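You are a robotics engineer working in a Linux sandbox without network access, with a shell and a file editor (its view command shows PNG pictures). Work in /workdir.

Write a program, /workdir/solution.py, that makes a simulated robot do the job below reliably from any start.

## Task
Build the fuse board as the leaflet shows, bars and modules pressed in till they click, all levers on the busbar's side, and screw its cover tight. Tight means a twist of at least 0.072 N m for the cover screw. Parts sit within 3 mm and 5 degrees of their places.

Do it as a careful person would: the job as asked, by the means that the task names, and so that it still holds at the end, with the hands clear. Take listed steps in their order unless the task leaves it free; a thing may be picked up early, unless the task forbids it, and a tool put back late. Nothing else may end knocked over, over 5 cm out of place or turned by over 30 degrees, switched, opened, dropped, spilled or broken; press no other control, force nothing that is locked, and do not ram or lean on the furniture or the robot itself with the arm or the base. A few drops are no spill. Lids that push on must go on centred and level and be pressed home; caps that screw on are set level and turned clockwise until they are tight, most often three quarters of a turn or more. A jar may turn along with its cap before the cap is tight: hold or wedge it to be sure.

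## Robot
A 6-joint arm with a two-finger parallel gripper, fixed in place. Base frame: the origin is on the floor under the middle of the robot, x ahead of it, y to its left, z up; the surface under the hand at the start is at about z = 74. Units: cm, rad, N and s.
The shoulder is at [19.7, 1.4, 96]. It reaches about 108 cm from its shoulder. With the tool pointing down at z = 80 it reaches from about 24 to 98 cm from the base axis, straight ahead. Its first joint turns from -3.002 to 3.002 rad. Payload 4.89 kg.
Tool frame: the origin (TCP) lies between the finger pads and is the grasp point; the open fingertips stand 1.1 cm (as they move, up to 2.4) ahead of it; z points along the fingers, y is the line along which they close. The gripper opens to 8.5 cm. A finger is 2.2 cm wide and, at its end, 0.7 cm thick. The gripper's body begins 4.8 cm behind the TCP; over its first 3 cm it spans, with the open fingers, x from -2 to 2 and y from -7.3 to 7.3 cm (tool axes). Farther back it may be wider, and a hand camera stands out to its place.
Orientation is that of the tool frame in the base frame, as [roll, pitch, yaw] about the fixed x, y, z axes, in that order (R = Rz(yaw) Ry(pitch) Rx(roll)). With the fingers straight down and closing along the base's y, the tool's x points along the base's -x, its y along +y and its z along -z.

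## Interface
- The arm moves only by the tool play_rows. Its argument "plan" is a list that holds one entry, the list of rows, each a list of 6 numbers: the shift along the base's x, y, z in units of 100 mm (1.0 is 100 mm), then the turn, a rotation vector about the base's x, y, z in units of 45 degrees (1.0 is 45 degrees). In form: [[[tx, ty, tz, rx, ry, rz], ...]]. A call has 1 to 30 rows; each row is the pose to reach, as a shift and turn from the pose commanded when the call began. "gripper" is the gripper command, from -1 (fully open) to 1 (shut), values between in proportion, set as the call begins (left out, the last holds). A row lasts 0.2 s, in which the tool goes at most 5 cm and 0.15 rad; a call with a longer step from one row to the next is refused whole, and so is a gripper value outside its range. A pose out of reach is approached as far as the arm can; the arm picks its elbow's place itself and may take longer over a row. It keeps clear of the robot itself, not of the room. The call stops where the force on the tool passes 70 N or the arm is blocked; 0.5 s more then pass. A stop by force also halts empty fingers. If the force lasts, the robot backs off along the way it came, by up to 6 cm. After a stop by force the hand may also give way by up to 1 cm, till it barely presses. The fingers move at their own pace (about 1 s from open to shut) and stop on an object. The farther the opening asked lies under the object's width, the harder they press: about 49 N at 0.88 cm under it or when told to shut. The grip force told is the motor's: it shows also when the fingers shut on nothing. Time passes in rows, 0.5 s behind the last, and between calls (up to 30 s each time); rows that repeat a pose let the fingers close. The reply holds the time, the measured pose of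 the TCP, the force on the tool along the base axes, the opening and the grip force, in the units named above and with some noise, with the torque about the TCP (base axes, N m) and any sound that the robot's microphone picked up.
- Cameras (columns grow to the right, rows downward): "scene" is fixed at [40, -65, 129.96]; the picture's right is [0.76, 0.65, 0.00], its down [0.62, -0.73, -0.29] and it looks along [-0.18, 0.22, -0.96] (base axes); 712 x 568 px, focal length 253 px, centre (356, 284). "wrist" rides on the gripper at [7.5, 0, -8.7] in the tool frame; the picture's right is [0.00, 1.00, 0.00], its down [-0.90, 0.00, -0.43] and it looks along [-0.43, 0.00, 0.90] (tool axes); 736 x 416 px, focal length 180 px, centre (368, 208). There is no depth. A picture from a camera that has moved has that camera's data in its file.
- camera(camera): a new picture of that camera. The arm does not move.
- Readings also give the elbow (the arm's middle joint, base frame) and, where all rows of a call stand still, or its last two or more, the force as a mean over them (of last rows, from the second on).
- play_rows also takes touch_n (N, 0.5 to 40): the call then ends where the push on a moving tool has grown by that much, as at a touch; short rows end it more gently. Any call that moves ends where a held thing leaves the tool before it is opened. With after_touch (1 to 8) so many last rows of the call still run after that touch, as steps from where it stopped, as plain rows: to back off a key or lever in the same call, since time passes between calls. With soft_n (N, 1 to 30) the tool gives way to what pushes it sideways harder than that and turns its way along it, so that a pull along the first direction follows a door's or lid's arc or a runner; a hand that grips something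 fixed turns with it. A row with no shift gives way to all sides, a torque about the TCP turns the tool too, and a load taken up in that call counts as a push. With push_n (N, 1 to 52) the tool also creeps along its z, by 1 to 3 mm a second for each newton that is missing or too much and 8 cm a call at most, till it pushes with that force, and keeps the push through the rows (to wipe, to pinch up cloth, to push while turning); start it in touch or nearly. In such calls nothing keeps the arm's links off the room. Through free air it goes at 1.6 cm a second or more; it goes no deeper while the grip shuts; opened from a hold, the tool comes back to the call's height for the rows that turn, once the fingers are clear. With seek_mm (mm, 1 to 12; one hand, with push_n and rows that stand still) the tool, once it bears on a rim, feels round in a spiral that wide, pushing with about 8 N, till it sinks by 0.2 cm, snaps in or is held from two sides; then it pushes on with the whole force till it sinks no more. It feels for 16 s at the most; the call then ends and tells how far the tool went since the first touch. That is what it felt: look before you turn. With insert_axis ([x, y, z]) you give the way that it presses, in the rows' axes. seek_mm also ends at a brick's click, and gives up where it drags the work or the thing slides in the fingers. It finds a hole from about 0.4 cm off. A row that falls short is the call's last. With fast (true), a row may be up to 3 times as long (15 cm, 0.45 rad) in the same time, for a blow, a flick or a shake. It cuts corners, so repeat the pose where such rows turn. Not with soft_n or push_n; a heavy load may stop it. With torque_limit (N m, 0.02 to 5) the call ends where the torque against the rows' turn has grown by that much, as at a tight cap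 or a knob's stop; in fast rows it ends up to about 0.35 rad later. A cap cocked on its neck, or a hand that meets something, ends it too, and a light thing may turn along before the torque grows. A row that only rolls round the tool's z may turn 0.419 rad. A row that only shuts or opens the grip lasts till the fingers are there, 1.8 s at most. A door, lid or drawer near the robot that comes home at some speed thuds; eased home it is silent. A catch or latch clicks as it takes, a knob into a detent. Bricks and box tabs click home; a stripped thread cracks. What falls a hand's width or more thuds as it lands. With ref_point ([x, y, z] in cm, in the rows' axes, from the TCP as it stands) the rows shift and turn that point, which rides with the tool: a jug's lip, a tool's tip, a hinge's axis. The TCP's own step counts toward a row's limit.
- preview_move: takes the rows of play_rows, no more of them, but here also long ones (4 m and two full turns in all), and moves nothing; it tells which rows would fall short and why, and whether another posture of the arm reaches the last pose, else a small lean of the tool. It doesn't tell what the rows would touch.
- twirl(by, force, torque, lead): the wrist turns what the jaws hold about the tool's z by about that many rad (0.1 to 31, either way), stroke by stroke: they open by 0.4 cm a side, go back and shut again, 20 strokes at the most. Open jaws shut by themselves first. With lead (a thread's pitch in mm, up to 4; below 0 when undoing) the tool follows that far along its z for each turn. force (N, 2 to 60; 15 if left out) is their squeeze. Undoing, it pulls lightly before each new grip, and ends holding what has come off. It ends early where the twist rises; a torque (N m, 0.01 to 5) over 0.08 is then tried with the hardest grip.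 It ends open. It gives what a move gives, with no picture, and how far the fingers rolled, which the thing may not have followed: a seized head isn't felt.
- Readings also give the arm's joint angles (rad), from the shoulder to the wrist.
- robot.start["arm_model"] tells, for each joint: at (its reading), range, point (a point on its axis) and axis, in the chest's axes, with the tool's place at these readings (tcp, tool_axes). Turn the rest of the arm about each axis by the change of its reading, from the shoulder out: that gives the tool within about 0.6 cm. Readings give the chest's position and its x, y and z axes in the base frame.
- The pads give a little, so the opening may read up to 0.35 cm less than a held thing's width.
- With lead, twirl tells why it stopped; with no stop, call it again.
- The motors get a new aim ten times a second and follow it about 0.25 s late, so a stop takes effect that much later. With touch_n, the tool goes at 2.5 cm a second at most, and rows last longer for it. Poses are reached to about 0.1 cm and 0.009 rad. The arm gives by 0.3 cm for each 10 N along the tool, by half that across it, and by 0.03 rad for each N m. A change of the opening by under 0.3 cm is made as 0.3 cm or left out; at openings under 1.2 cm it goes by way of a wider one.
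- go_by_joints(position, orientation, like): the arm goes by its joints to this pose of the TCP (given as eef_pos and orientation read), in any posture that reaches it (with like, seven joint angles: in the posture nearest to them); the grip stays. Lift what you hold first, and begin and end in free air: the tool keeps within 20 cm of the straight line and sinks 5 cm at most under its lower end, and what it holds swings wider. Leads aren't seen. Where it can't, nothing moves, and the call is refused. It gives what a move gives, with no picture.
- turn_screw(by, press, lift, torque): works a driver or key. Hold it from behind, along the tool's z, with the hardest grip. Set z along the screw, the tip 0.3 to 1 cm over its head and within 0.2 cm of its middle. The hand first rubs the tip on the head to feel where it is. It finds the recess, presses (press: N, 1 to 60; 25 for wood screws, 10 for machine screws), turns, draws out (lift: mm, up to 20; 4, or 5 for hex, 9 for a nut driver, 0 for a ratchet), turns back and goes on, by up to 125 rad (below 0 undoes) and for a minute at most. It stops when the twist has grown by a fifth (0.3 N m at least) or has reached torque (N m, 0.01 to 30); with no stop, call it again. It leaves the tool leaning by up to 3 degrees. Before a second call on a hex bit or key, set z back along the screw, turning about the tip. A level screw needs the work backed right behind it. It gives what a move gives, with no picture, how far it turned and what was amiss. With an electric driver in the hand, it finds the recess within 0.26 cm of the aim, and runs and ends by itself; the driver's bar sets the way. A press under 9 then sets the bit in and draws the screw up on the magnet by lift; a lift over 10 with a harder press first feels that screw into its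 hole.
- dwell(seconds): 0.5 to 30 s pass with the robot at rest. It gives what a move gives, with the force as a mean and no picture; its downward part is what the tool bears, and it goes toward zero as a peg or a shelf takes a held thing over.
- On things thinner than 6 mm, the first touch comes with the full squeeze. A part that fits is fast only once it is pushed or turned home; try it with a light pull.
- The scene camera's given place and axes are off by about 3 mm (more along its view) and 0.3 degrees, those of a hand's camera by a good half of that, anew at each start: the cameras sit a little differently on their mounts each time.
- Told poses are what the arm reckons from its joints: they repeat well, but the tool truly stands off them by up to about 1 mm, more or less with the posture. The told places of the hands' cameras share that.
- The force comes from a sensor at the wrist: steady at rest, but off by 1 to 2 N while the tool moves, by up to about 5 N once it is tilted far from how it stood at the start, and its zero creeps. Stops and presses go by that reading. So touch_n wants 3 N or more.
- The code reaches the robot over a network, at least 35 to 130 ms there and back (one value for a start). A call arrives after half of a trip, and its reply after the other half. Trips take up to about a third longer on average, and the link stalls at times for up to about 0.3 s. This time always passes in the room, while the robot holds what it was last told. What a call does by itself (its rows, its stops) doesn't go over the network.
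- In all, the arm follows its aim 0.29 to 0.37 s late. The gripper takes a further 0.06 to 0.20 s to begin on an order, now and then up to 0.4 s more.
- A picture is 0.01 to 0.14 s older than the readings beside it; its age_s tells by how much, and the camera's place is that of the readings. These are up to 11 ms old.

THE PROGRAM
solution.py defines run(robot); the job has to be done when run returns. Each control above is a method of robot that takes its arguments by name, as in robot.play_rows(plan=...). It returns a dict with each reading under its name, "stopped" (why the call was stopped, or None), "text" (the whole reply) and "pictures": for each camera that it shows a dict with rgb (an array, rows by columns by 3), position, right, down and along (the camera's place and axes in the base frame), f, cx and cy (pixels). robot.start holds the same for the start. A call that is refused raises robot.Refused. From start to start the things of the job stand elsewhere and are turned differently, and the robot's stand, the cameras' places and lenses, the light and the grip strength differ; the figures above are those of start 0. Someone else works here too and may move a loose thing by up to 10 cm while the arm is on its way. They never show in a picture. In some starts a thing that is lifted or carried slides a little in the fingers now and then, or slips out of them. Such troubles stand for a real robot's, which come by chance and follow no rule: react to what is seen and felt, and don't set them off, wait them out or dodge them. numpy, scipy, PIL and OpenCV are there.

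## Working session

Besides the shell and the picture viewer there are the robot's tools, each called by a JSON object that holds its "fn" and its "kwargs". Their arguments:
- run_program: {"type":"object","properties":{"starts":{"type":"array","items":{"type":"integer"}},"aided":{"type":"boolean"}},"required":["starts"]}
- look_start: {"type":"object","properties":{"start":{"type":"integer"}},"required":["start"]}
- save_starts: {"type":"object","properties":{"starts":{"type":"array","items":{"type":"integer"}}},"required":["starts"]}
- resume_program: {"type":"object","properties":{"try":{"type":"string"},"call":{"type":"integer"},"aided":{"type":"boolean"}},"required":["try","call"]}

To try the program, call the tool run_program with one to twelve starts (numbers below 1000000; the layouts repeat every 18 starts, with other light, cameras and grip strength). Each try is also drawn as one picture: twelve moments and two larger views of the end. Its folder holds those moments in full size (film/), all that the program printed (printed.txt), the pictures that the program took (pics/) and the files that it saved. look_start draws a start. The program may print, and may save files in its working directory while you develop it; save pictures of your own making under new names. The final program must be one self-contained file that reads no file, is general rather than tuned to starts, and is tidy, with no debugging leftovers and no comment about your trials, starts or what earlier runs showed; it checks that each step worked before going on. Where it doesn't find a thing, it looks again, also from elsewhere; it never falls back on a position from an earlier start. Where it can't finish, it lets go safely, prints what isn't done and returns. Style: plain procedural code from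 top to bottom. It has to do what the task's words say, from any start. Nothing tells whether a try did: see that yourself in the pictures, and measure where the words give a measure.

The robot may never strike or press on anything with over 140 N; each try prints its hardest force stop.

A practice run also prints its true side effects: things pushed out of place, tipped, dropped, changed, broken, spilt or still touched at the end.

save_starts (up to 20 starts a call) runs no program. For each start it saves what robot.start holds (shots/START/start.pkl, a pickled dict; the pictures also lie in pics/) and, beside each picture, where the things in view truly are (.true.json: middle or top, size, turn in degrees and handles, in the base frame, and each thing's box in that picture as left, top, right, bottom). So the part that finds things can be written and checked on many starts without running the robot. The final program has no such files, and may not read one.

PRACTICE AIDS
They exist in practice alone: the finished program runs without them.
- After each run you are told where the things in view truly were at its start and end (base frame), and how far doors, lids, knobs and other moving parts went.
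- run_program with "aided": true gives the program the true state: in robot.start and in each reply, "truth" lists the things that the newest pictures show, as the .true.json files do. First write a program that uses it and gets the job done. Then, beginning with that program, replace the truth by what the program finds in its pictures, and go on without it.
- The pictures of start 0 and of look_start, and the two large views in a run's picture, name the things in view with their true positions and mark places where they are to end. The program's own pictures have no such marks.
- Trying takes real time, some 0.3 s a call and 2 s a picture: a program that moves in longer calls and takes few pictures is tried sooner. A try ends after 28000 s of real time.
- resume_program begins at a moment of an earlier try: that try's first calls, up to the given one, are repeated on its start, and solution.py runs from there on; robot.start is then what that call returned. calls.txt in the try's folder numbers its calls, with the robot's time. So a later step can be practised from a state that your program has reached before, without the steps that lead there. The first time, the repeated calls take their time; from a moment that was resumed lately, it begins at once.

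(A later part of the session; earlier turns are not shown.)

View /workdir/v/m0.png

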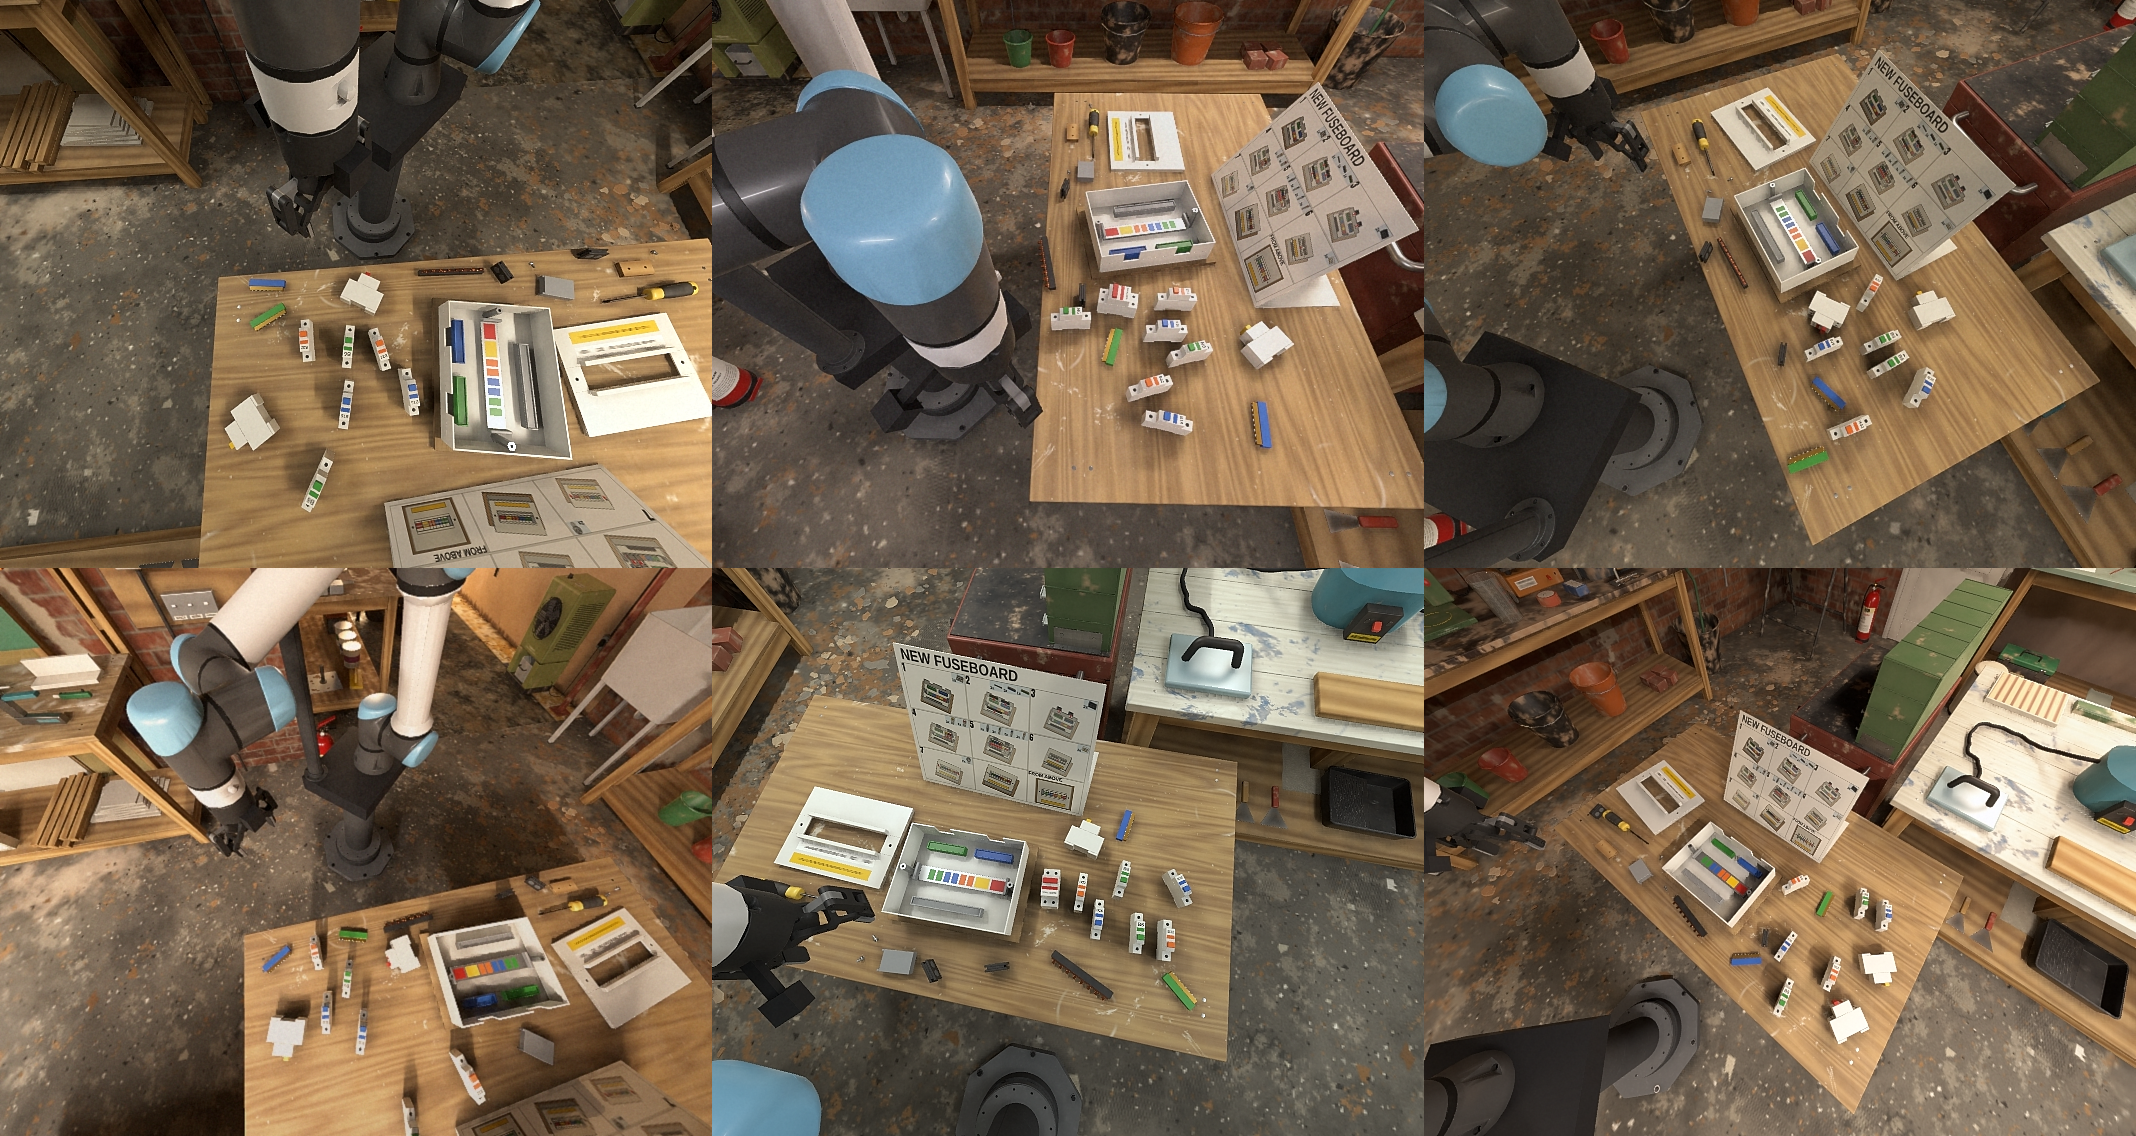

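View /workdir/v/m6.png

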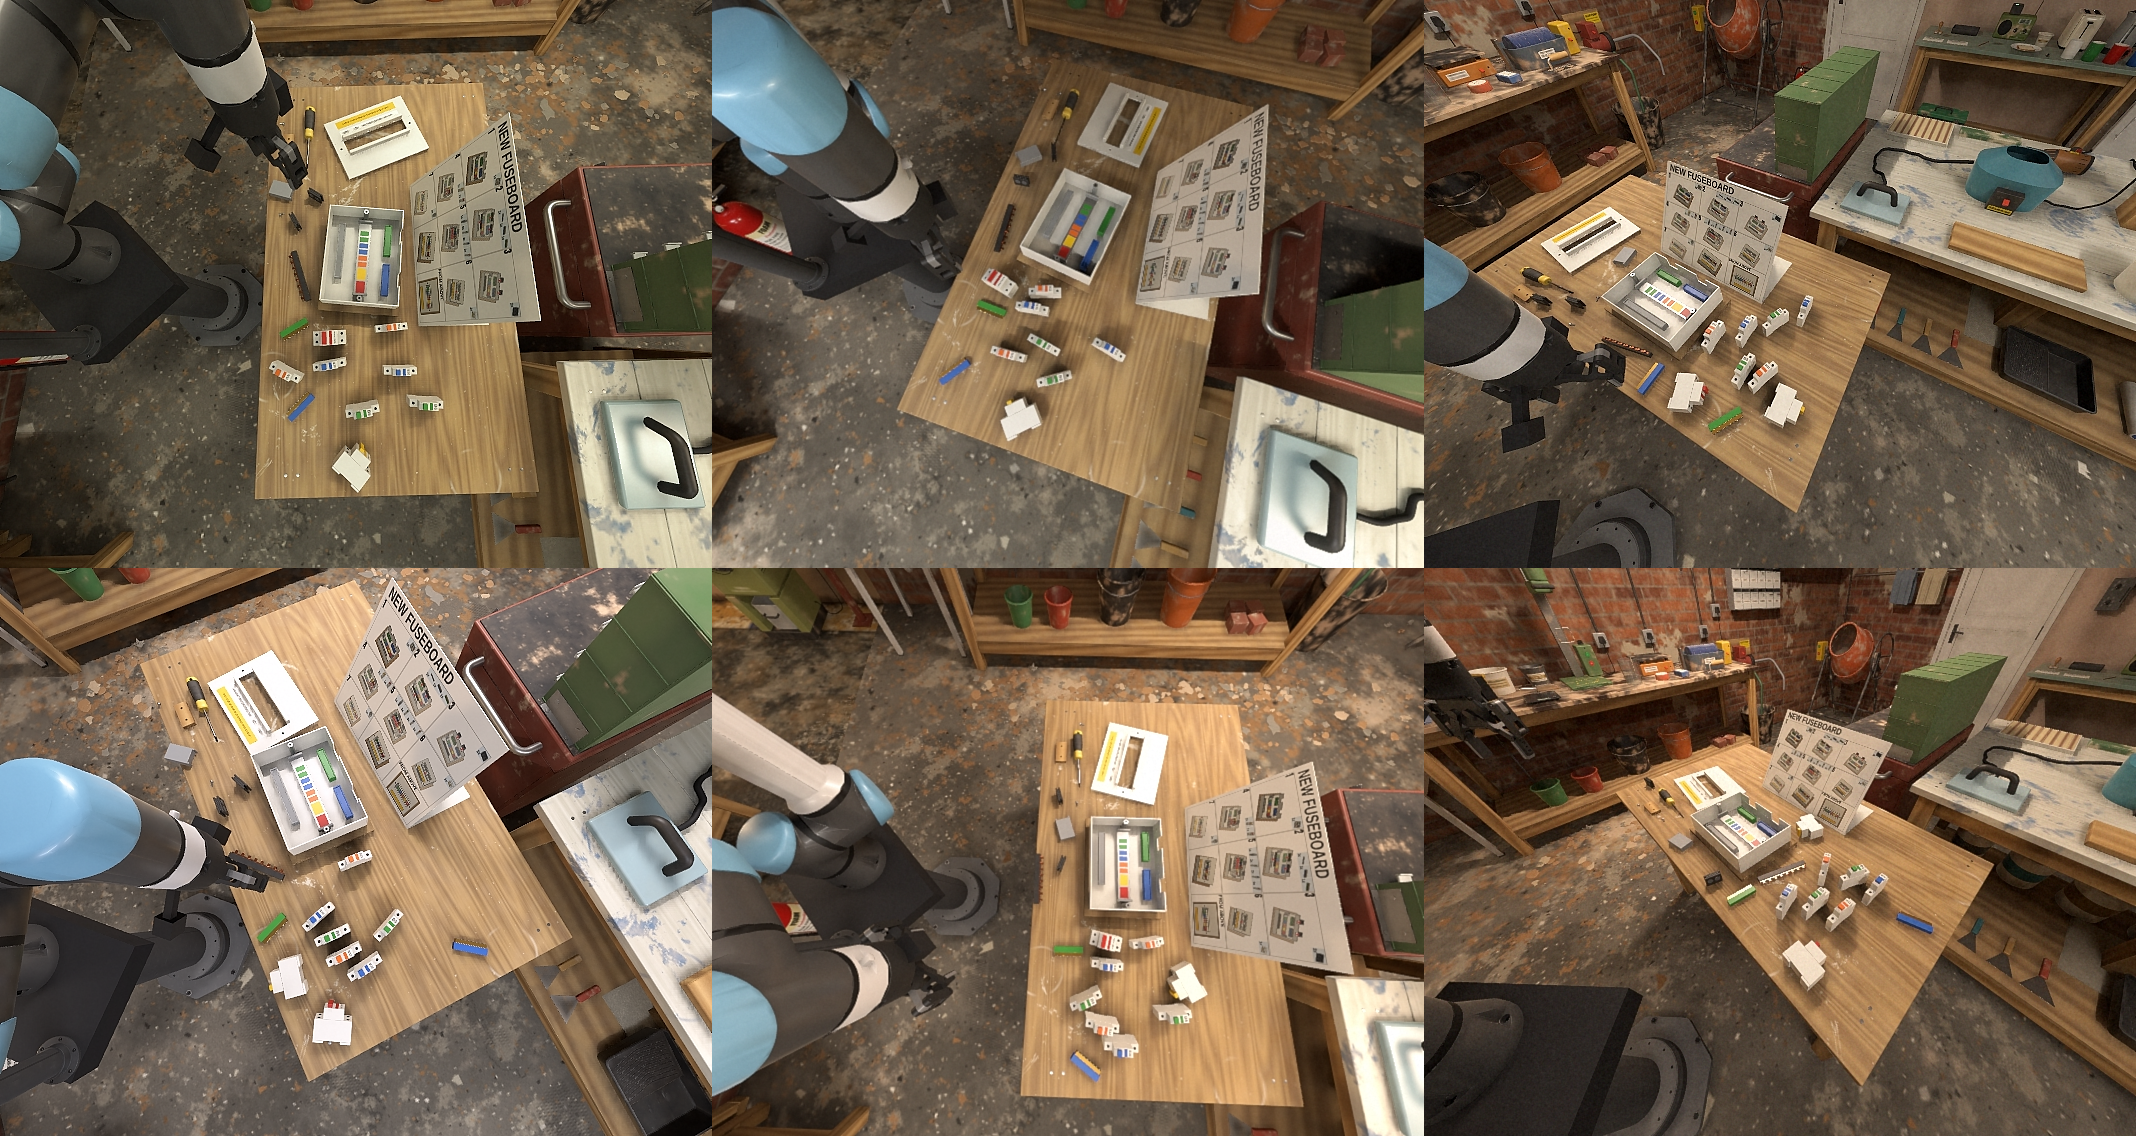

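View /workdir/v/m12.png

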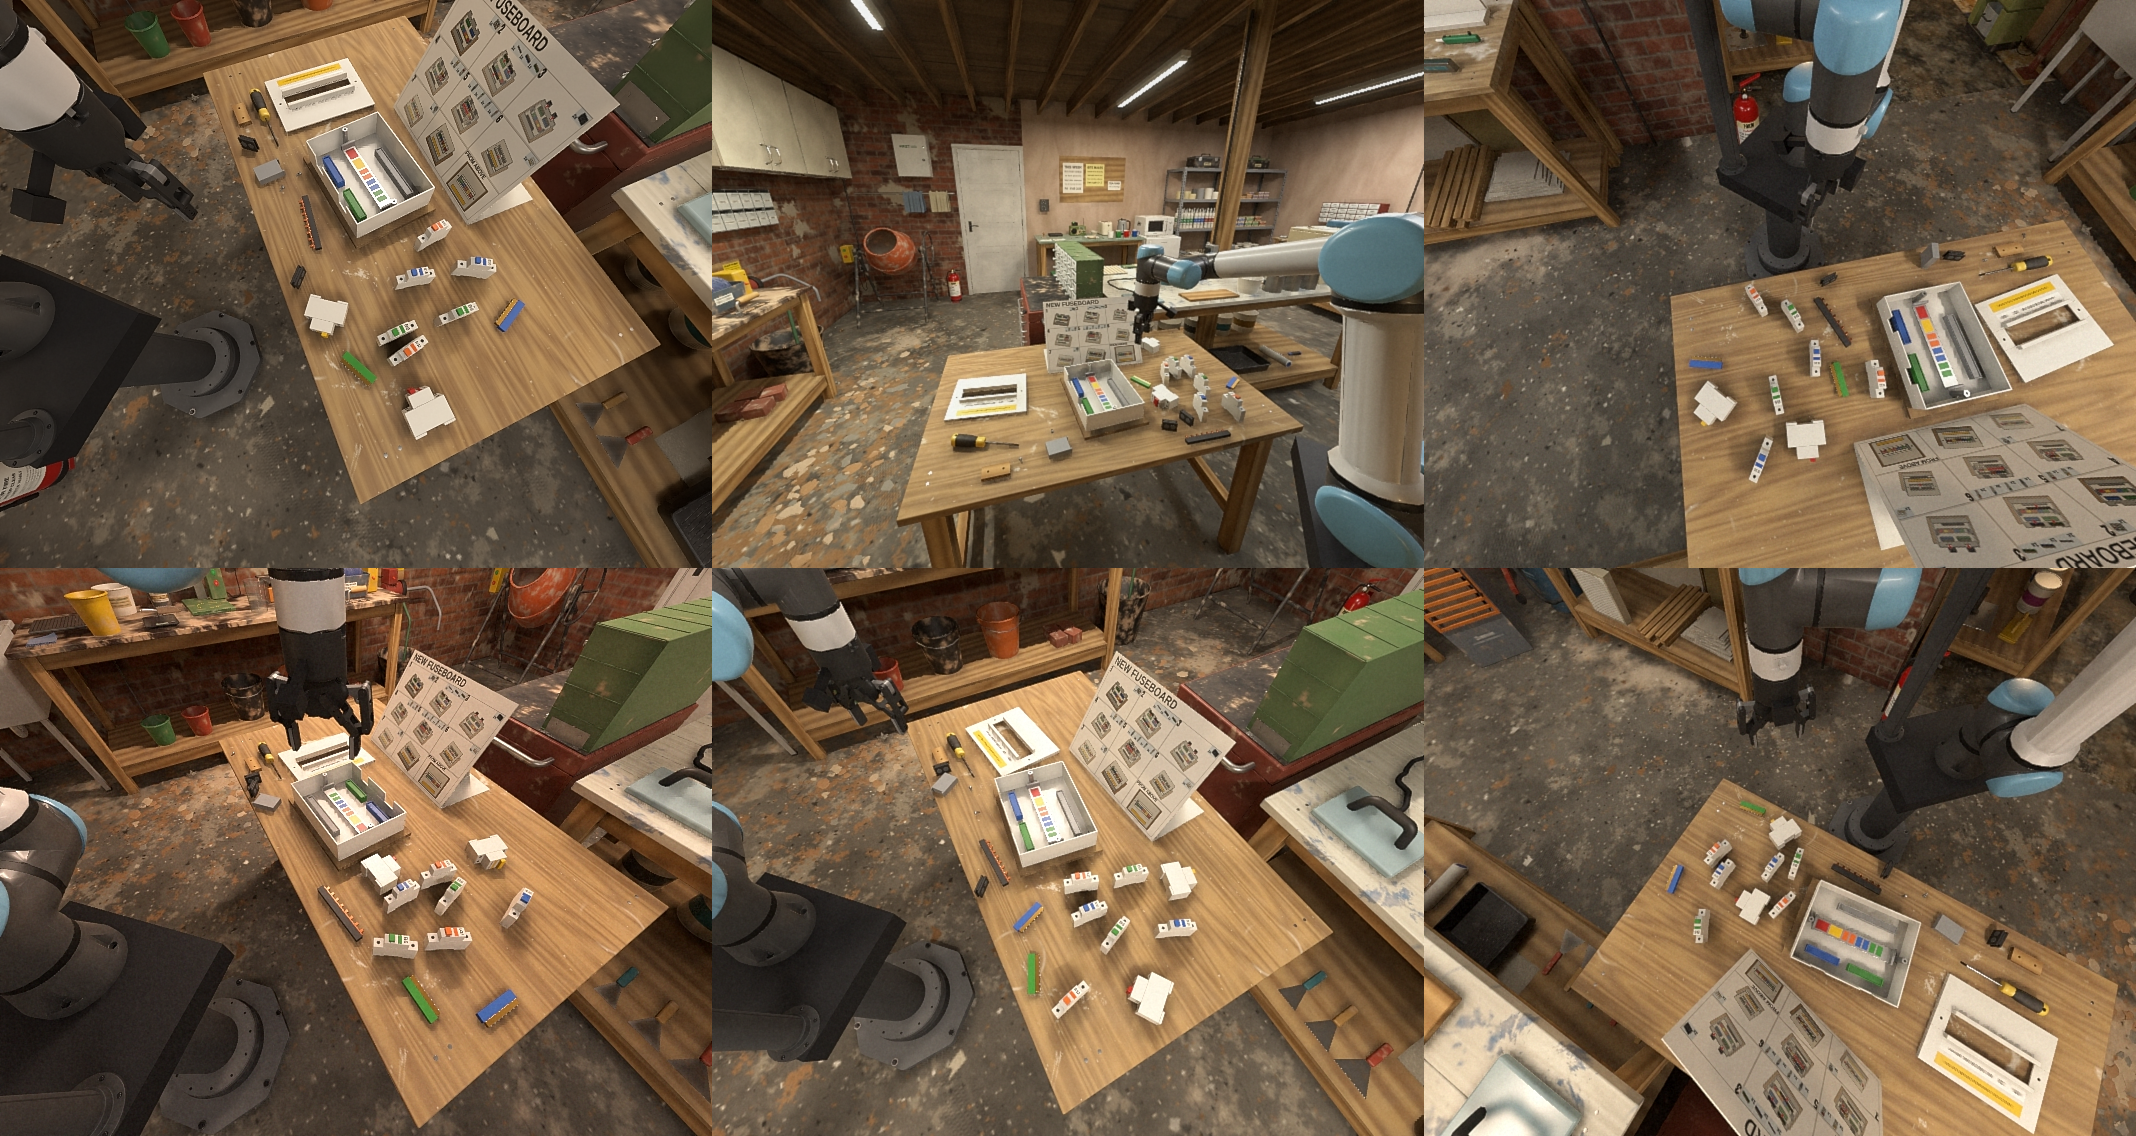

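```bash
cd /workdir; sed -n '128,400p' starts.txt | grep -v '^===' | awk '{$1=$1};1' | sed 's/ lever breaker//; s/fuse board //' | python3 -c "
import sys,re
out=[]
for l in sys.stdin:
    m=re.match(r'(.*?) \[(.*?)\] \[(.*?)\] (\S+) (\S+)',l)
    n=m.group(1); c=[float(x) for x in m.group(2).split(',')]
    if n=='case': out.append('\n')
    out.append(f'{n[:9]}({c[0]:.0f},{c[1]:.0f},{c[2]};{float(m.group(4)):.0f},{m.group(5)})')
print(' '.join(out))
"
python3 -c "
import pickle, numpy as np
p=pickle.load(open('shots/4/start.pkl','rb'))['pictures']['scene']
def ray(u,v): return p['along']+p['right']*(u-p['cx'])/p['f']+p['down']*(v-p['cy'])/p['f']
def hit(u,v,z): r=ray(u,v); return p['position']+r*(z-p['position'][2])/r[2]
print(hit(205,222,74),hit(371,247,74))
for z in (100,105,110,115): print(z,hit(181,75,z),hit(394,114,z))
print('table',[hit(*q,74).round(1) for q in [(96,135),(525,195),(515,492)]])
"
```

```text
main swit(32,-40,77.9;-148,0) earth lea(24,-71,75.8;88,90) orange(27,-57,77.9;-133,0) orange(42,-48,77.9;-117,0) blue(37,-50,77.9;-127,0) blue(50,-68,77.9;-148,0) green(35,-68,77.9;-103,0) green(36,-59,77.9;-145,0) blanking (56,-6,74.9;-2,90) 
 case(58,-45,77.7;-138,0) cable ent(65,-19,75.7;-123,0) cable ent(69,-9,75.7;-122,0) cover(95,-20,75.3;125,0) earth bar(21,-57,74.6;-76,90) neutral b(36,-40,74.6;137,90) busbar(47,-34,75.3;-124,0) main swit(30,-50,75.8;-110,90) earth lea(20,-71,75.8;-130,90) orange(28,-67,77.9;-153,0) orange(42,-57,77.9;-132,0) blue(42,-66,77.9;-135,0) blue(43,-84,77.9;-131,0) green(42,-74,77.9;-157,0) green(31,-63,77.9;-135,0) blanking (82,-32,74.9;-31,90) 
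 case(63,-45,77.7;-138,0) cable ent(60,-26,75.7;-112,0) cable ent(53,-24,75.7;43,0) cover(85,-22,75.3;-129,0) earth bar(29,-48,74.6;-24,90) neutral b(40,-93,74.6;98,90) busbar(42,-38,74.6;86,90) main swit(15,-68,75.8;15,90) earth lea(20,-55,75.8;124,90) orange(29,-66,77.9;-135,0) orange(50,-61,77.9;-139,0) blue(35,-57,77.9;-120,0) blue(28,-71,77.9;-129,0) green(39,-73,77.9;-114,0) green(32,-62,77.9;-137,0) blanking (63,-7,74.9;98,90) 
 case(61,-51,77.7;-135,0) cable ent(48,-38,75.7;27,0) cable ent(62,-22,75.7;-119,0) cover(89,-29,75.3;-149,0) earth bar(32,-58,74.6;-44,90) neutral b(17,-80,74.6;101,90) busbar(40,-37,74.6;46,90) main swit(42,-62,77.9;-147,0) earth lea(49,-84,75.8;163,90) orange(27,-76,77.9;-143,0) orange(50,-70,77.9;-125,0) blue(38,-67,77.9;-140,0) blue(28,-82,77.9;-137,0) green(42,-86,77.9;-130,0) green(28,-69,77.9;-111,0) blanking (56,-31,74.9;-118,90) 
 case(63,-36,77.7;-135,0) cable ent(45,-30,75.7;119,0) cable ent(94,8,75.7;-126,0) cover(93,-17,75.3;-143,0) earth bar(40,-38,74.6;127,90) neutral b(34,-82,74.6;63,90) busbar(48,-50,74.6;-63,90) main swit(24,-56,75.8;-49,90) earth lea(67,-57,75.8;117,90) orange(34,-64,77.9;-139,0) orange(48,-61,77.9;-107,0) blue(38,-51,77.9;-118,0) blue(42,-74,77.9;-136,0) green(45,-69,77.9;-157,0) green(37,-58,77.9;-137,0) blanking (60,-16,74.9;-124,90) 
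 case(65,-51,77.7;50,0) cable ent(35,-46,75.7;-178,0) cable ent(65,-18,75.7;93,0) cover(90,-27,75.3;134,0) earth bar(22,-66,74.6;-109,90) neutral b(45,-92,74.6;159,90) busbar(50,-42,74.6;-143,90) main swit(20,-80,75.8;45,90) earth lea(29,-55,75.8;-172,90) orange(29,-73,77.9;-126,0) orange(56,-71,77.9;-129,0) blue(44,-70,77.9;-147,0) blue(51,-82,77.9;-166,0) green(40,-81,77.9;-138,0) green(32,-70,77.9;-135,0) blanking (59,-26,74.9;139,90) 
 case(73,-11,77.7;-42,0) cable ent(44,-17,75.7;-26,0) cable ent(48,-11,75.7;22,0) cover(109,9,75.3;-140,0) earth bar(63,-28,74.6;-11,90) neutral b(32,-46,74.6;-105,90) busbar(38,-14,74.6;43,90) main swit(54,-22,75.8;60,90) earth lea(67,-57,75.8;-114,90) orange(32,-29,77.9;-136,0) orange(56,-35,77.9;-157,0) blue(41,-23,77.9;-153,0) blue(49,-46,77.9;-136,0) green(54,-41,77.9;-129,0) green(42,-35,77.9;-144,0) blanking (74,14,74.9;50,90) 
 case(65,-34,77.7;135,0) cable ent(35,-33,75.7;60,0) cable ent(61,-7,75.7;-155,0) cover(88,-13,75.3;-127,0) earth bar(50,-54,74.6;-44,90) neutral b(20,-68,74.6;-151,90) busbar(42,-42,74.6;154,90) main swit(50,-70,75.8;-52,90) earth lea(28,-75,75.8;-92,90) orange(22,-49,77.9;-114,0) orange(57,-50,77.9;-144,0) blue(42,-53,77.9;-147,0) blue(43,-77,77.9;-170,0) green(39,-65,77.9;-134,0) green(32,-47,77.9;-116,0) blanking (55,-12,77.5;-154,0) 
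 case(59,-33,77.7;-133,0) cable ent(66,-0,75.7;133,0) cable ent(62,-3,75.7;10,0) cover(84,-18,75.3;-43,0) earth bar(18,-58,74.6;47,90) neutral b(20,-72,74.6;-46,90) busbar(30,-40,74.6;51,90) main swit(42,-47,75.8;-43,90) earth lea(54,-71,75.8;-149,90) orange(29,-62,77.9;-164,0) orange(43,-59,77.9;-147,0) blue(36,-52,77.9;-135,0) blue(40,-75,77.9;-116,0) green(39,-62,77.9;-120,0) green(25,-52,77.9;-171,0) blanking (58,-9,74.9;-95,90) 
 case(54,-43,77.7;37,0) cable ent(29,-35,75.7;2,0) cable ent(62,-7,75.7;-47,0) cover(81,-22,75.3;-129,0) earth bar(14,-54,74.6;21,90) neutral b(26,-49,74.6;-24,90) busbar(37,-35,74.6;48,90) main swit(17,-78,75.8;81,90) earth lea(45,-81,75.8;-61,90) orange(12,-63,77.9;-123,0) orange(36,-58,77.9;-154,0) blue(30,-62,77.9;-140,0) blue(32,-81,77.9;-159,0) green(42,-69,77.9;-149,0) green(27,-69,77.9;-113,0) blanking (57,-10,74.9;-9,90) 
 case(47,-48,77.7;-129,0) cable ent(32,-32,75.7;-46,0) cable ent(57,-11,75.7;126,0) cover(78,-25,75.3;44,0) earth bar(4,-64,74.6;54,90) neutral b(19,-90,74.6;-31,90) busbar(32,-41,74.6;-135,90) main swit(31,-71,75.8;-134,90) earth lea(13,-57,75.8;-160,90) orange(16,-77,77.9;-146,0) orange(34,-63,77.9;-150,0) blue(24,-63,77.9;-141,0) blue(22,-77,77.9;-138,0) green(34,-84,77.9;-106,0) green(24,-56,77.9;-124,0) blanking (51,-22,74.9;-143,90)
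[ 94.69988502 -39.58113516  74.        ] [ 64.84802487 -71.28968573  74.        ]
100 [107.1406043  -53.58530062 100.        ] [ 75.80942449 -82.69135103 100.        ]
105 [ 99.83477141 -53.19516998 105.        ] [ 71.91286035 -79.1340767  105.        ]
110 [ 92.52893851 -52.80503934 110.        ] [ 68.0162962  -75.57680238 110.        ]
115 [ 85.22310562 -52.41490869 115.        ] [ 64.11973206 -72.01952806 115.        ]
table [array([137.6, -25.9,  74. ]), array([  54.3, -114.1,   74. ]), array([  4.7, -64.7,  74. ])]
```

```bash
cd /workdir; mkdir -p exp; cat > exp/lib0.py <<'EOF'
import numpy as np, pickle, cv2
from scipy.spatial.transform import Rotation as Rot
class S: pass
def unit(v):
    v=np.asarray(v,float); return v/np.linalg.norm(v)
def init(robot):
    S.robot=robot; S.last=robot.start; S.n=0; sync()
def pose():
    return np.array(S.last['eef_pos'],float), Rot.from_euler('xyz',S.last['orientation']).as_matrix()
def sync():
    S.p,S.R=pose()
def down(yaw):
    "tool down, tool x toward heading yaw (deg)"
    a=np.radians(yaw); x=np.array([np.cos(a),np.sin(a),0]); z=np.array([0,0,-1.])
    return np.column_stack([x,np.cross(z,x),z])
def frame(z,x):
    z=unit(z); x=np.asarray(x,float); x=unit(x-z*(x@z)); return np.column_stack([x,np.cross(z,x),z])
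def move(p,R=None,step=4.5,hold=0,quiet=True,**kw):
    p=np.asarray(p,float); R=S.R if R is None else R
    p0,R0=S.p.copy(),S.R.copy()
    rv=Rot.from_matrix(R@R0.T).as_rotvec()
    n=max(1,int(np.ceil(max(np.linalg.norm(p-p0)/step,np.linalg.norm(rv)/0.14))))
    way=[(p0+(p-p0)*k/n,Rot.from_rotvec(rv*k/n).as_matrix()@R0) for k in range(1,n+1)]+[(p,R)]*hold
    for i in range(0,len(way),20):
        part=way[i:i+20]
        rows=[[float(x) for x in list((q-S.p)/10)+list(Rot.from_matrix(Q@S.R.T).as_rotvec()/(np.pi/4))] for q,Q in part]
        S.last=S.robot.play_rows(plan=[rows],**kw)
        if S.last['stopped']:
            print('STOP',S.last['text'].replace('\n',' | ')); sync(); return S.last
        S.p,S.R=part[-1]
    if not quiet: print(S.last['text'].replace('\n',' | '))
    return S.last
def snap(name,cam='wrist'):
    r=S.robot.camera(camera=cam); S.last=r
    d=dict(r['pictures'][cam]); d['eef_pos']=r['eef_pos']; d['orientation']=r['orientation']; d['truth']=r.get('truth')
    pickle.dump(d,open(f'snap_{name}.pkl','wb')); return d
CAM=np.array([7.5,0,-8.7]); ALONG=unit([-0.43,0,0.903]); 
def look_from(cpos,target,up):
    "tool pose such that the camera at cpos looks at target, picture's up = up"
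    cpos=np.asarray(cpos,float); a=unit(np.asarray(target,float)-cpos); up=np.asarray(up,float)
    d=-unit(up-a*(up@a)); r=np.cross(d,a)
    C=np.column_stack([r,d,a]); T=np.column_stack([[0,1,0],np.cross(ALONG,[0,1,0]),ALONG])
    R=C@T.T
    return cpos-R@CAM,R
EOF
cat > exp/e1.py <<'EOF'
def run(robot):
    init(robot)
    print(robot.start.keys())
    print(robot.start.get('truth'))
    bl=np.array([94.7,-39.6,74]); br=np.array([64.8,-71.3,74]); tl=np.array([107,-53.6,100.]); tr=np.array([75.8,-82.7,100.])
    c=(bl+br+tl+tr)/4; up=unit(tl+tr-bl-br); n=unit(np.cross(br-bl,up))
    if n[2]<0: n=-n
    print(c,n)
    # camera below the tool would be upside down; keep the camera on top
    p,R=look_from(c+n*27,c,up)
    print(p,R)
    move(S.p+[0,0,5],quiet=False)
    move(S.p,down(-100),quiet=False)
    move(S.p,down(-45),quiet=False)
    move(p,R,quiet=False); print(S.last.keys(), S.last['pictures'].keys()); snap('leaf')
    snap('leafscene','scene')
    for i,fv in enumerate((0.76,0.47,0.2)):
        for j,fu in enumerate((0.18,0.5,0.82)):
            t=(bl*(1-fu)+br*fu)*(1-fv)+(tl*(1-fu)+tr*fu)*fv
            p,R=look_from(t+n*15,t-up*2,up)
            move(p,R,quiet=False); snap(f'leaf{i}{j}')
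EOF
cat exp/lib0.py exp/e1.py > solution.py
```

```text
(no output)
```

{"fn": "run_program", "kwargs": {"starts": [4], "aided": true}}

```text
start 4: the program crashed; ended at 8 s after 5 calls; force stops 0; side effects: none; picture: runs/003_start4/film.png
truly, at the start (base frame, cm): fuse board case middle [65.3, -38.3, 77.7], turned -134.0 degrees; cable entry middle [45.1, -35.2, 75.7], turned -117.0 degrees; cable entry middle [52.2, -23.3, 75.7], turned 178.0 degrees; fuse board cover middle [91.8, -19.6, 75.3], turned -138.0 degrees; earth bar middle [19.9, -64.3, 74.6], turned 5.0 degrees; neutral bar middle [55.7, -77.4, 74.6], turned -55.0 degrees; busbar middle [33.8, -48.7, 74.6], turned -159.0 degrees; main switch middle [52.5, -53.6, 77.9], turned 52.0 degrees; earth leakage switch middle [58.4, -67.5, 75.8], turned -57.0 degrees; orange lever breaker middle [29.8, -67.5, 77.9], turned -132.0 degrees; orange lever breaker middle [48.0, -58.6, 77.9], turned -134.0 degrees; blue lever breaker middle [41.2, -58.2, 77.9], turned -132.0 degrees; blue lever breaker middle [36.8, -76.9, 77.9], turned -101.0 degrees; green lever breaker middle [45.3, -67.8, 77.9], turned -140.0 degrees; green lever breaker middle [34.3, -63.4, 77.9], turned -131.0 degrees; blanking module middle [58.2, -17.7, 74.9], turned -130.0 degrees
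truly, at the end (base frame, cm): fuse board case middle [65.3, -38.3, 77.7], turned -134.0 degrees; cable entry middle [45.1, -35.2, 75.7], turned -117.0 degrees; cable entry middle [52.2, -23.3, 75.7], turned 178.0 degrees; fuse board cover middle [91.8, -19.6, 75.3], turned -138.0 degrees; earth bar middle [19.9, -64.3, 74.6], turned 5.0 degrees; neutral bar middle [55.7, -77.4, 74.6], turned -55.0 degrees; busbar middle [33.8, -48.7, 74.6], turned -159.0 degrees; main switch middle [52.5, -53.6, 77.9], turned 52.0 degrees; earth leakage switch middle [58.4, -67.5, 75.8], turned -57.0 degrees; orange lever breaker middle [29.8, -67.5, 77.9], turned -132.0 degrees; orange lever breaker middle [48.0, -58.6, 77.9], turned -134.0 degrees; blue lever breaker middle [41.2, -58.2, 77.9], turned -132.0 degrees; blue lever breaker middle [36.8, -76.9, 77.9], turned -101.0 degrees; green lever breaker middle [45.3, -67.8, 77.9], turned -140.0 degrees; green lever breaker middle [34.3, -63.4, 77.9], turned -131.0 degrees; blanking module middle [58.2, -17.7, 74.9], turned -130.0 degrees
1.0, 0.0], [0.0, 0.0, 1.0]]
t: 3.9 | eef_pos: [58.57, -25.17, 108.44] | orientation: [-3.142, 0.002, -1.744] | contact_force: [-0.3, -0.6, 0.2] | torque: [0.1, -0.03, 0.0] | gripper_width: 8.53 | grip_force: 0.0 | joint angles: [-0.679, 0.185, 0.0, 1.517, 1.702, 1.569, -2.077] | elbow: [12.5, -4.4, 137.82] | joints allow a turn about the tool's z of: [5.061, -0.873] | chest position: [-0.0, 0.01, 96.0] | chest axes: [[1.0, 0.0, 0.0], [0.0, 1.0, 0.0], [0.0, 0.0, 1.0]]
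t: 6.1 | eef_pos: [58.58, -25.17, 108.44] | orientation: [-3.141, 0.0, -0.785] | contact_force: [0.4, 0.1, 0.3] | torque: [-0.02, 0.08, -0.01] | gripper_width: 8.53 | grip_force: 0.0 | joint angles: [-0.679, 0.187, 0.0, 1.515, 1.702, 1.571, -3.035] | elbow: [12.6, -4.4, 137.81] | joints allow a turn about the tool's z of: [6.109, 0.0] | chest position: [-0.0, 0.01, 96.0] | chest axes: [[1.0, 0.0, 0.0], [0.0, 1.0, 0.0], [0.0, 0.0, 1.0]]
t: 7.9 | eef_pos: [64.61, -34.56, 102.87] | orientation: [-3.126, -0.522, -0.815] | contact_force: [2.5, 0.1, 0.7] | torque: [0.0, 0.33, -0.1] | gripper_width: 8.53 | grip_force: 0.1 | joint angles: [-0.719, 0.271, 0.0, 1.78, 2.571, 1.602, -3.06] | elbow: [14.99, -7.0, 137.02] | out of reach, approached as far as the arm can: row 5 (row 5: joint 6 at its end (1 is at the shoulder); short by 3.2 cm and 0.14 rad) | joints allow a turn about the tool's z of: [6.109, 0.0] | chest position: [-0.0, 0.01, 96.0] | chest axes: [[1.0, 0.0, 0.0], [0.0, 1.0, 0.0], [0.0, 0.0, 1.0]]
dict_keys(['stopped', 'text', 't', 'eef_pos', 'orientation', 'contact_force', 'torque', 'gripper_width', 'grip_force', 'joint angles', 'elbow', 'out of reach, approached as far as the arm can', "joints allow a turn about the tool's z of", 'chest position', 'chest axes', 'truth', 'pictures']) dict_keys([])
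Traceback (most recent call last):
  File "solution.py", line 59, in run
    move(p,R,quiet=False); print(S.last.keys(), S.last['pictures'].keys()); snap('leaf')
                                                                            ~~~~^^^^^^^^
  File "solution.py", line 35, in snap
    d=dict(r['pictures'][cam]); d['eef_pos']=r['eef_pos']; d['orientation']=r['orientation']; d['truth']=r.get('truth')
                                             ~^^^^^^^^^^^
KeyError: 'eef_pos'
```

```bash
cd /workdir; python3 - <<'EOF'
s=open('exp/lib0.py').read()
s=s.replace("r=S.robot.camera(camera=cam); S.last=r","r=S.robot.camera(camera=cam)").replace("d['eef_pos']=r['eef_pos']; d['orientation']=r['orientation']","d['eef_pos']=S.last['eef_pos']; d['orientation']=S.last['orientation']")
s=s.replace("    if not quiet: print(S.last['text'].replace('\\n',' | '))","    if not quiet: show()")
s=s.replace("print('STOP',S.last['text'].replace('\\n',' | ')); sync(); return S.last","show('STOP'); sync(); return S.last\n        if 'out of reach' in S.last['text']:\n            show('REACH'); sync(); return S.last")
s+='''
def show(tag=''):
    print(tag,' | '.join(l for l in S.last['text'].split('\\n') if not l.startswith(('chest','elbow','joints allow'))))
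'''
open('exp/lib0.py','w').write(s)
EOF
cat > exp/e1.py <<'EOF'
def run(robot):
    init(robot)
    bl=np.array([94.7,-39.6,74]); br=np.array([64.8,-71.3,74]); tl=np.array([107,-53.6,100.]); tr=np.array([75.8,-82.7,100.])
    c=(bl+br+tl+tr)/4; up=unit(tl+tr-bl-br); n=unit(np.cross(br-bl,up))
    if n[2]<0: n=-n
    p,R=look_from(c+n*26,c,-up)
    move(S.p+[0,0,5])
    move(p,R,quiet=False); snap('leaf')
    snap('leafscene','scene')
    for i,fv in enumerate((0.76,0.47,0.2)):
        for j,fu in enumerate((0.18,0.5,0.82)):
            t=(bl*(1-fu)+br*fu)*(1-fv)+(tl*(1-fu)+tr*fu)*fv
            p,R=look_from(t+n*16+up*4,t+up*4,-up)
            move(p,R); snap(f'leaf{i}{j}')
    move([65,-38,105],down(135))
    for name,t,h in (('case',[65.3,-38.3,77],20),('cover',[91.8,-19.6,76],20),('tools',[68,-8,74],18),('small',[52,-24,74],15),('bus',[36,-47,74],15),('mods',[46,-60,78],18)):
        t=np.array(t,float)
        p,R=look_from(t+[0,0,h],t,[-1,1,0])
        move([p[0],p[1],100],R); move(p,R,quiet=False); snap(name); move([p[0],p[1],100],R)
EOF
cat exp/lib0.py exp/e1.py > solution.py
```

```text
(no output)
```

{"fn": "run_program", "kwargs": {"starts": [4], "aided": true}}

```text
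start 4: the program ran to its end; ended at 52 s after 47 calls; force stops 0; side effects: none; picture: runs/004_start4/film.png
truly, at the start (base frame, cm): fuse board case middle [65.3, -38.3, 77.7], turned -134.0 degrees; cable entry middle [45.1, -35.2, 75.7], turned -117.0 degrees; cable entry middle [52.2, -23.3, 75.7], turned 178.0 degrees; fuse board cover middle [91.8, -19.6, 75.3], turned -138.0 degrees; earth bar middle [19.9, -64.3, 74.6], turned 5.0 degrees; neutral bar middle [55.7, -77.4, 74.6], turned -55.0 degrees; busbar middle [33.8, -48.7, 74.6], turned -159.0 degrees; main switch middle [52.5, -53.6, 77.9], turned 52.0 degrees; earth leakage switch middle [58.4, -67.5, 75.8], turned -57.0 degrees; orange lever breaker middle [29.8, -67.5, 77.9], turned -132.0 degrees; orange lever breaker middle [48.0, -58.6, 77.9], turned -134.0 degrees; blue lever breaker middle [41.2, -58.2, 77.9], turned -132.0 degrees; blue lever breaker middle [36.8, -76.9, 77.9], turned -101.0 degrees; green lever breaker middle [45.3, -67.8, 77.9], turned -140.0 degrees; green lever breaker middle [34.3, -63.4, 77.9], turned -131.0 degrees; blanking module middle [58.2, -17.7, 74.9], turned -130.0 degrees
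truly, at the end (base frame, cm): fuse board case middle [65.3, -38.3, 77.7], turned -134.0 degrees; cable entry middle [45.1, -35.2, 75.7], turned -117.0 degrees; cable entry middle [52.2, -23.3, 75.7], turned 178.0 degrees; fuse board cover middle [91.8, -19.6, 75.3], turned -138.0 degrees; earth bar middle [19.9, -64.3, 74.6], turned 5.0 degrees; neutral bar middle [55.7, -77.4, 74.6], turned -55.0 degrees; busbar middle [33.8, -48.7, 74.6], turned -159.0 degrees; main switch middle [52.5, -53.6, 77.9], turned 52.0 degrees; earth leakage switch middle [58.4, -67.5, 75.8], turned -57.0 degrees; orange lever breaker middle [29.8, -67.5, 77.9], turned -132.0 degrees; orange lever breaker middle [48.0, -58.6, 77.9], turned -134.0 degrees; blue lever breaker middle [41.2, -58.2, 77.9], turned -132.0 degrees; blue lever breaker middle [36.8, -76.9, 77.9], turned -101.0 degrees; green lever breaker middle [45.3, -67.8, 77.9], turned -140.0 degrees; green lever breaker middle [34.3, -63.4, 77.9], turned -131.0 degrees; blanking module middle [58.2, -17.7, 74.9], turned -130.0 degrees
at its end (1 is at the shoulder); short by 1.2 cm and 0.0 rad)
 t: 24.7 | eef_pos: [67.44, -40.43, 85.88] | orientation: [-3.14, -0.45, 2.353] | contact_force: [-1.2, 0.3, 0.8] | torque: [-0.08, -0.19, -0.04] | gripper_width: 8.53 | grip_force: 0.1 | joint angles: [-0.768, 0.983, 0.0, 0.784, 1.314, 1.562, 0.019]
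REACH t: 27.6 | eef_pos: [72.61, -36.61, 99.92] | orientation: [-3.14, -0.443, 2.353] | contact_force: [-2.1, 0.3, -0.1] | torque: [-0.05, -0.26, -0.07] | gripper_width: 8.53 | grip_force: 0.0 | joint angles: [-0.693, 1.183, 0.0, 0.023, 0.763, 1.532, 0.087] | out of reach, approached as far as the arm can: row 2 (row 2: joint 3 at its end (1 is at the shoulder); short by 1.7 cm and 0.0 rad)
REACH t: 28.6 | eef_pos: [73.95, -35.49, 98.79] | orientation: [3.141, -0.438, 2.354] | contact_force: [-1.2, 0.6, 0.2] | torque: [-0.1, -0.16, -0.01] | gripper_width: 8.53 | grip_force: 0.0 | joint angles: [-0.672, 1.187, 0.0, 0.047, 0.798, 1.522, 0.105] | out of reach, approached as far as the arm can: row 1 (row 1: joint 3 at its end (1 is at the shoulder); short by 2.2 cm and 0.0 rad)
REACH t: 29.7 | eef_pos: [74.23, -35.06, 98.78] | orientation: [3.141, -0.436, 2.354] | contact_force: [-1.3, -0.6, -0.3] | torque: [0.09, -0.16, -0.08] | gripper_width: 8.53 | grip_force: 0.2 | joint angles: [-0.667, 1.183, 0.0, 0.052, 0.803, 1.52, 0.11] | out of reach, approached as far as the arm can: row 1 (row 1: joint 3 at its end (1 is at the shoulder); short by 3.6 cm and 0.0 rad)
 t: 33.5 | eef_pos: [70.18, -10.17, 80.89] | orientation: [-3.14, -0.442, 2.354] | contact_force: [-0.9, 0.0, 0.8] | torque: [-0.03, -0.14, -0.02] | gripper_width: 8.53 | grip_force: 0.1 | joint angles: [-0.422, 0.764, 0.0, 1.337, 1.686, 1.419, 0.332]
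 t: 39.2 | eef_pos: [54.18, -26.24, 77.93] | orientation: [-3.14, -0.442, 2.355] | contact_force: [-1.5, -0.1, 0.6] | torque: [-0.02, -0.23, -0.07] | gripper_width: 8.53 | grip_force: 0.0 | joint angles: [-0.752, 0.634, 0.0, 1.667, 1.859, 1.557, 0.031]
 t: 45.1 | eef_pos: [38.17, -49.12, 77.9] | orientation: [3.142, -0.445, 2.354] | contact_force: [-0.4, 0.3, 0.6] | torque: [-0.08, -0.07, 0.02] | gripper_width: 8.53 | grip_force: 0.1 | joint angles: [-1.155, 0.712, 0.0, 1.529, 1.822, 1.726, -0.335]
 t: 50.1 | eef_pos: [48.21, -62.14, 84.94] | orientation: [3.142, -0.445, 2.354] | contact_force: [-0.5, 0.3, 0.0] | torque: [-0.05, -0.04, 0.01] | gripper_width: 8.53 | grip_force: 0.0 | joint angles: [-1.11, 1.037, 0.0, 0.705, 1.318, 1.707, -0.293]
```

```bash
cd /workdir; ls runs/004_start4 runs/004_start4/pics | head -80 | tr '\n' ' '; cut -c1-200 runs/004_start4/printed.txt | head -12; cat > view.py <<'EOF'
import sys,pickle,cv2,numpy as np
def load(f):
    if f.endswith('.pkl'): return pickle.load(open(f,'rb'))['rgb'][:,:,::-1]
    return cv2.imread(f)
def mont(ims,cols,out='v/o.png',scale=1):
    ims=[cv2.resize(i,None,fx=scale,fy=scale,interpolation=cv2.INTER_CUBIC) for i in ims]
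    h=max(i.shape[0] for i in ims); w=max(i.shape[1] for i in ims)
    rows=(len(ims)+cols-1)//cols
    M=np.zeros((rows*h,cols*w,3),np.uint8)
    for k,i in enumerate(ims): M[k//cols*h:k//cols*h+i.shape[0],k%cols*w:k%cols*w+i.shape[1]]=i
    cv2.imwrite(out,M)
EOF
python3 -c "
from view import *
mont([load('runs/004_start4/snap_leaf.pkl')[::-1,::-1][100:416,150:590]],1,scale=3)
"
```

```text
runs/004_start4: calls.txt film film.png pics printed.txt snap_bus.pkl snap_case.pkl snap_cover.pkl snap_leaf.pkl snap_leaf00.pkl snap_leaf01.pkl snap_leaf02.pkl snap_leaf10.pkl snap_leaf11.pkl snap_leaf12.pkl snap_leaf20.pkl snap_leaf21.pkl snap_leaf22.pkl snap_leafscene.pkl snap_mods.pkl snap_small.pkl snap_tools.pkl solution.py  runs/004_start4/pics: 000_scene.json 000_scene.png 000_wrist.json 000_wrist.png 003_wrist.json 003_wrist.png 004_scene.json 004_scene.png 006_wrist.json 006_wrist.png 008_wrist.json 008_wrist.png 010_wrist.json 010_wrist.png 013_wrist.json 013_wrist.png 015_wrist.json 015_wrist.png 017_wrist.json 017_wrist.png 020_wrist.json 020_wrist.png 022_wrist.json 022_wrist.png 024_wrist.json 024_wrist.png 029_wrist.json 029_wrist.png 034_wrist.json 034_wrist.png 039_wrist.json 039_wrist.png 044_wrist.json 044_wrist.png 049_wrist.json 049_wrist.png 054_wrist.json 054_wrist.png  t: 3.7 | eef_pos: [77.64, -54.47, 97.79] | orientation: [3.101, 0.538, 2.346] | contact_force: [2.1, 0.3, 0.3] | torque: [-0.03, 0.28, -0.12] | gripper_width: 8.53 | grip_force: 0.1 | joint angles: [
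REACH t: 5.7 | eef_pos: [90.81, -55.13, 100.67] | orientation: [3.103, 0.545, 2.344] | contact_force: [2.5, 0.2, 1.2] | torque: [0.01, 0.37, -0.12] | gripper_width: 8.53 | grip_force: 0.1 | joint angl
REACH t: 6.8 | eef_pos: [90.58, -55.58, 100.77] | orientation: [3.102, 0.548, 2.344] | contact_force: [3.1, 0.4, 0.7] | torque: [-0.03, 0.43, -0.16] | gripper_width: 8.53 | grip_force: 0.1 | joint ang
REACH t: 8.1 | eef_pos: [86.75, -61.06, 101.14] | orientation: [3.101, 0.55, 2.344] | contact_force: [2.5, 1.4, 1.3] | torque: [-0.11, 0.37, -0.19] | gripper_width: 8.53 | grip_force: 0.1 | joint angl
REACH t: 10.1 | eef_pos: [93.88, -52.41, 95.29] | orientation: [3.101, 0.55, 2.344] | contact_force: [2.5, -0.1, 1.2] | torque: [0.04, 0.36, -0.09] | gripper_width: 8.53 | grip_force: 0.2 | joint angl
 t: 24.7 | eef_pos: [67.44, -40.43, 85.88] | orientation: [-3.14, -0.45, 2.353] | contact_force: [-1.2, 0.3, 0.8] | torque: [-0.08, -0.19, -0.04] | gripper_width: 8.53 | grip_force: 0.1 | joint angles
REACH t: 27.6 | eef_pos: [72.61, -36.61, 99.92] | orientation: [-3.14, -0.443, 2.353] | contact_force: [-2.1, 0.3, -0.1] | torque: [-0.05, -0.26, -0.07] | gripper_width: 8.53 | grip_force: 0.0 | joint
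REACH t: 28.6 | eef_pos: [73.95, -35.49, 98.79] | orientation: [3.141, -0.438, 2.354] | contact_force: [-1.2, 0.6, 0.2] | torque: [-0.1, -0.16, -0.01] | gripper_width: 8.53 | grip_force: 0.0 | joint a
REACH t: 29.7 | eef_pos: [74.23, -35.06, 98.78] | orientation: [3.141, -0.436, 2.354] | contact_force: [-1.3, -0.6, -0.3] | torque: [0.09, -0.16, -0.08] | gripper_width: 8.53 | grip_force: 0.2 | joint
 t: 33.5 | eef_pos: [70.18, -10.17, 80.89] | orientation: [-3.14, -0.442, 2.354] | contact_force: [-0.9, 0.0, 0.8] | torque: [-0.03, -0.14, -0.02] | gripper_width: 8.53 | grip_force: 0.1 | joint angle
 t: 39.2 | eef_pos: [54.18, -26.24, 77.93] | orientation: [-3.14, -0.442, 2.355] | contact_force: [-1.5, -0.1, 0.6] | torque: [-0.02, -0.23, -0.07] | gripper_width: 8.53 | grip_force: 0.0 | joint angl
 t: 45.1 | eef_pos: [38.17, -49.12, 77.9] | orientation: [3.142, -0.445, 2.354] | contact_force: [-0.4, 0.3, 0.6] | torque: [-0.08, -0.07, 0.02] | gripper_width: 8.53 | grip_force: 0.1 | joint angles:
```

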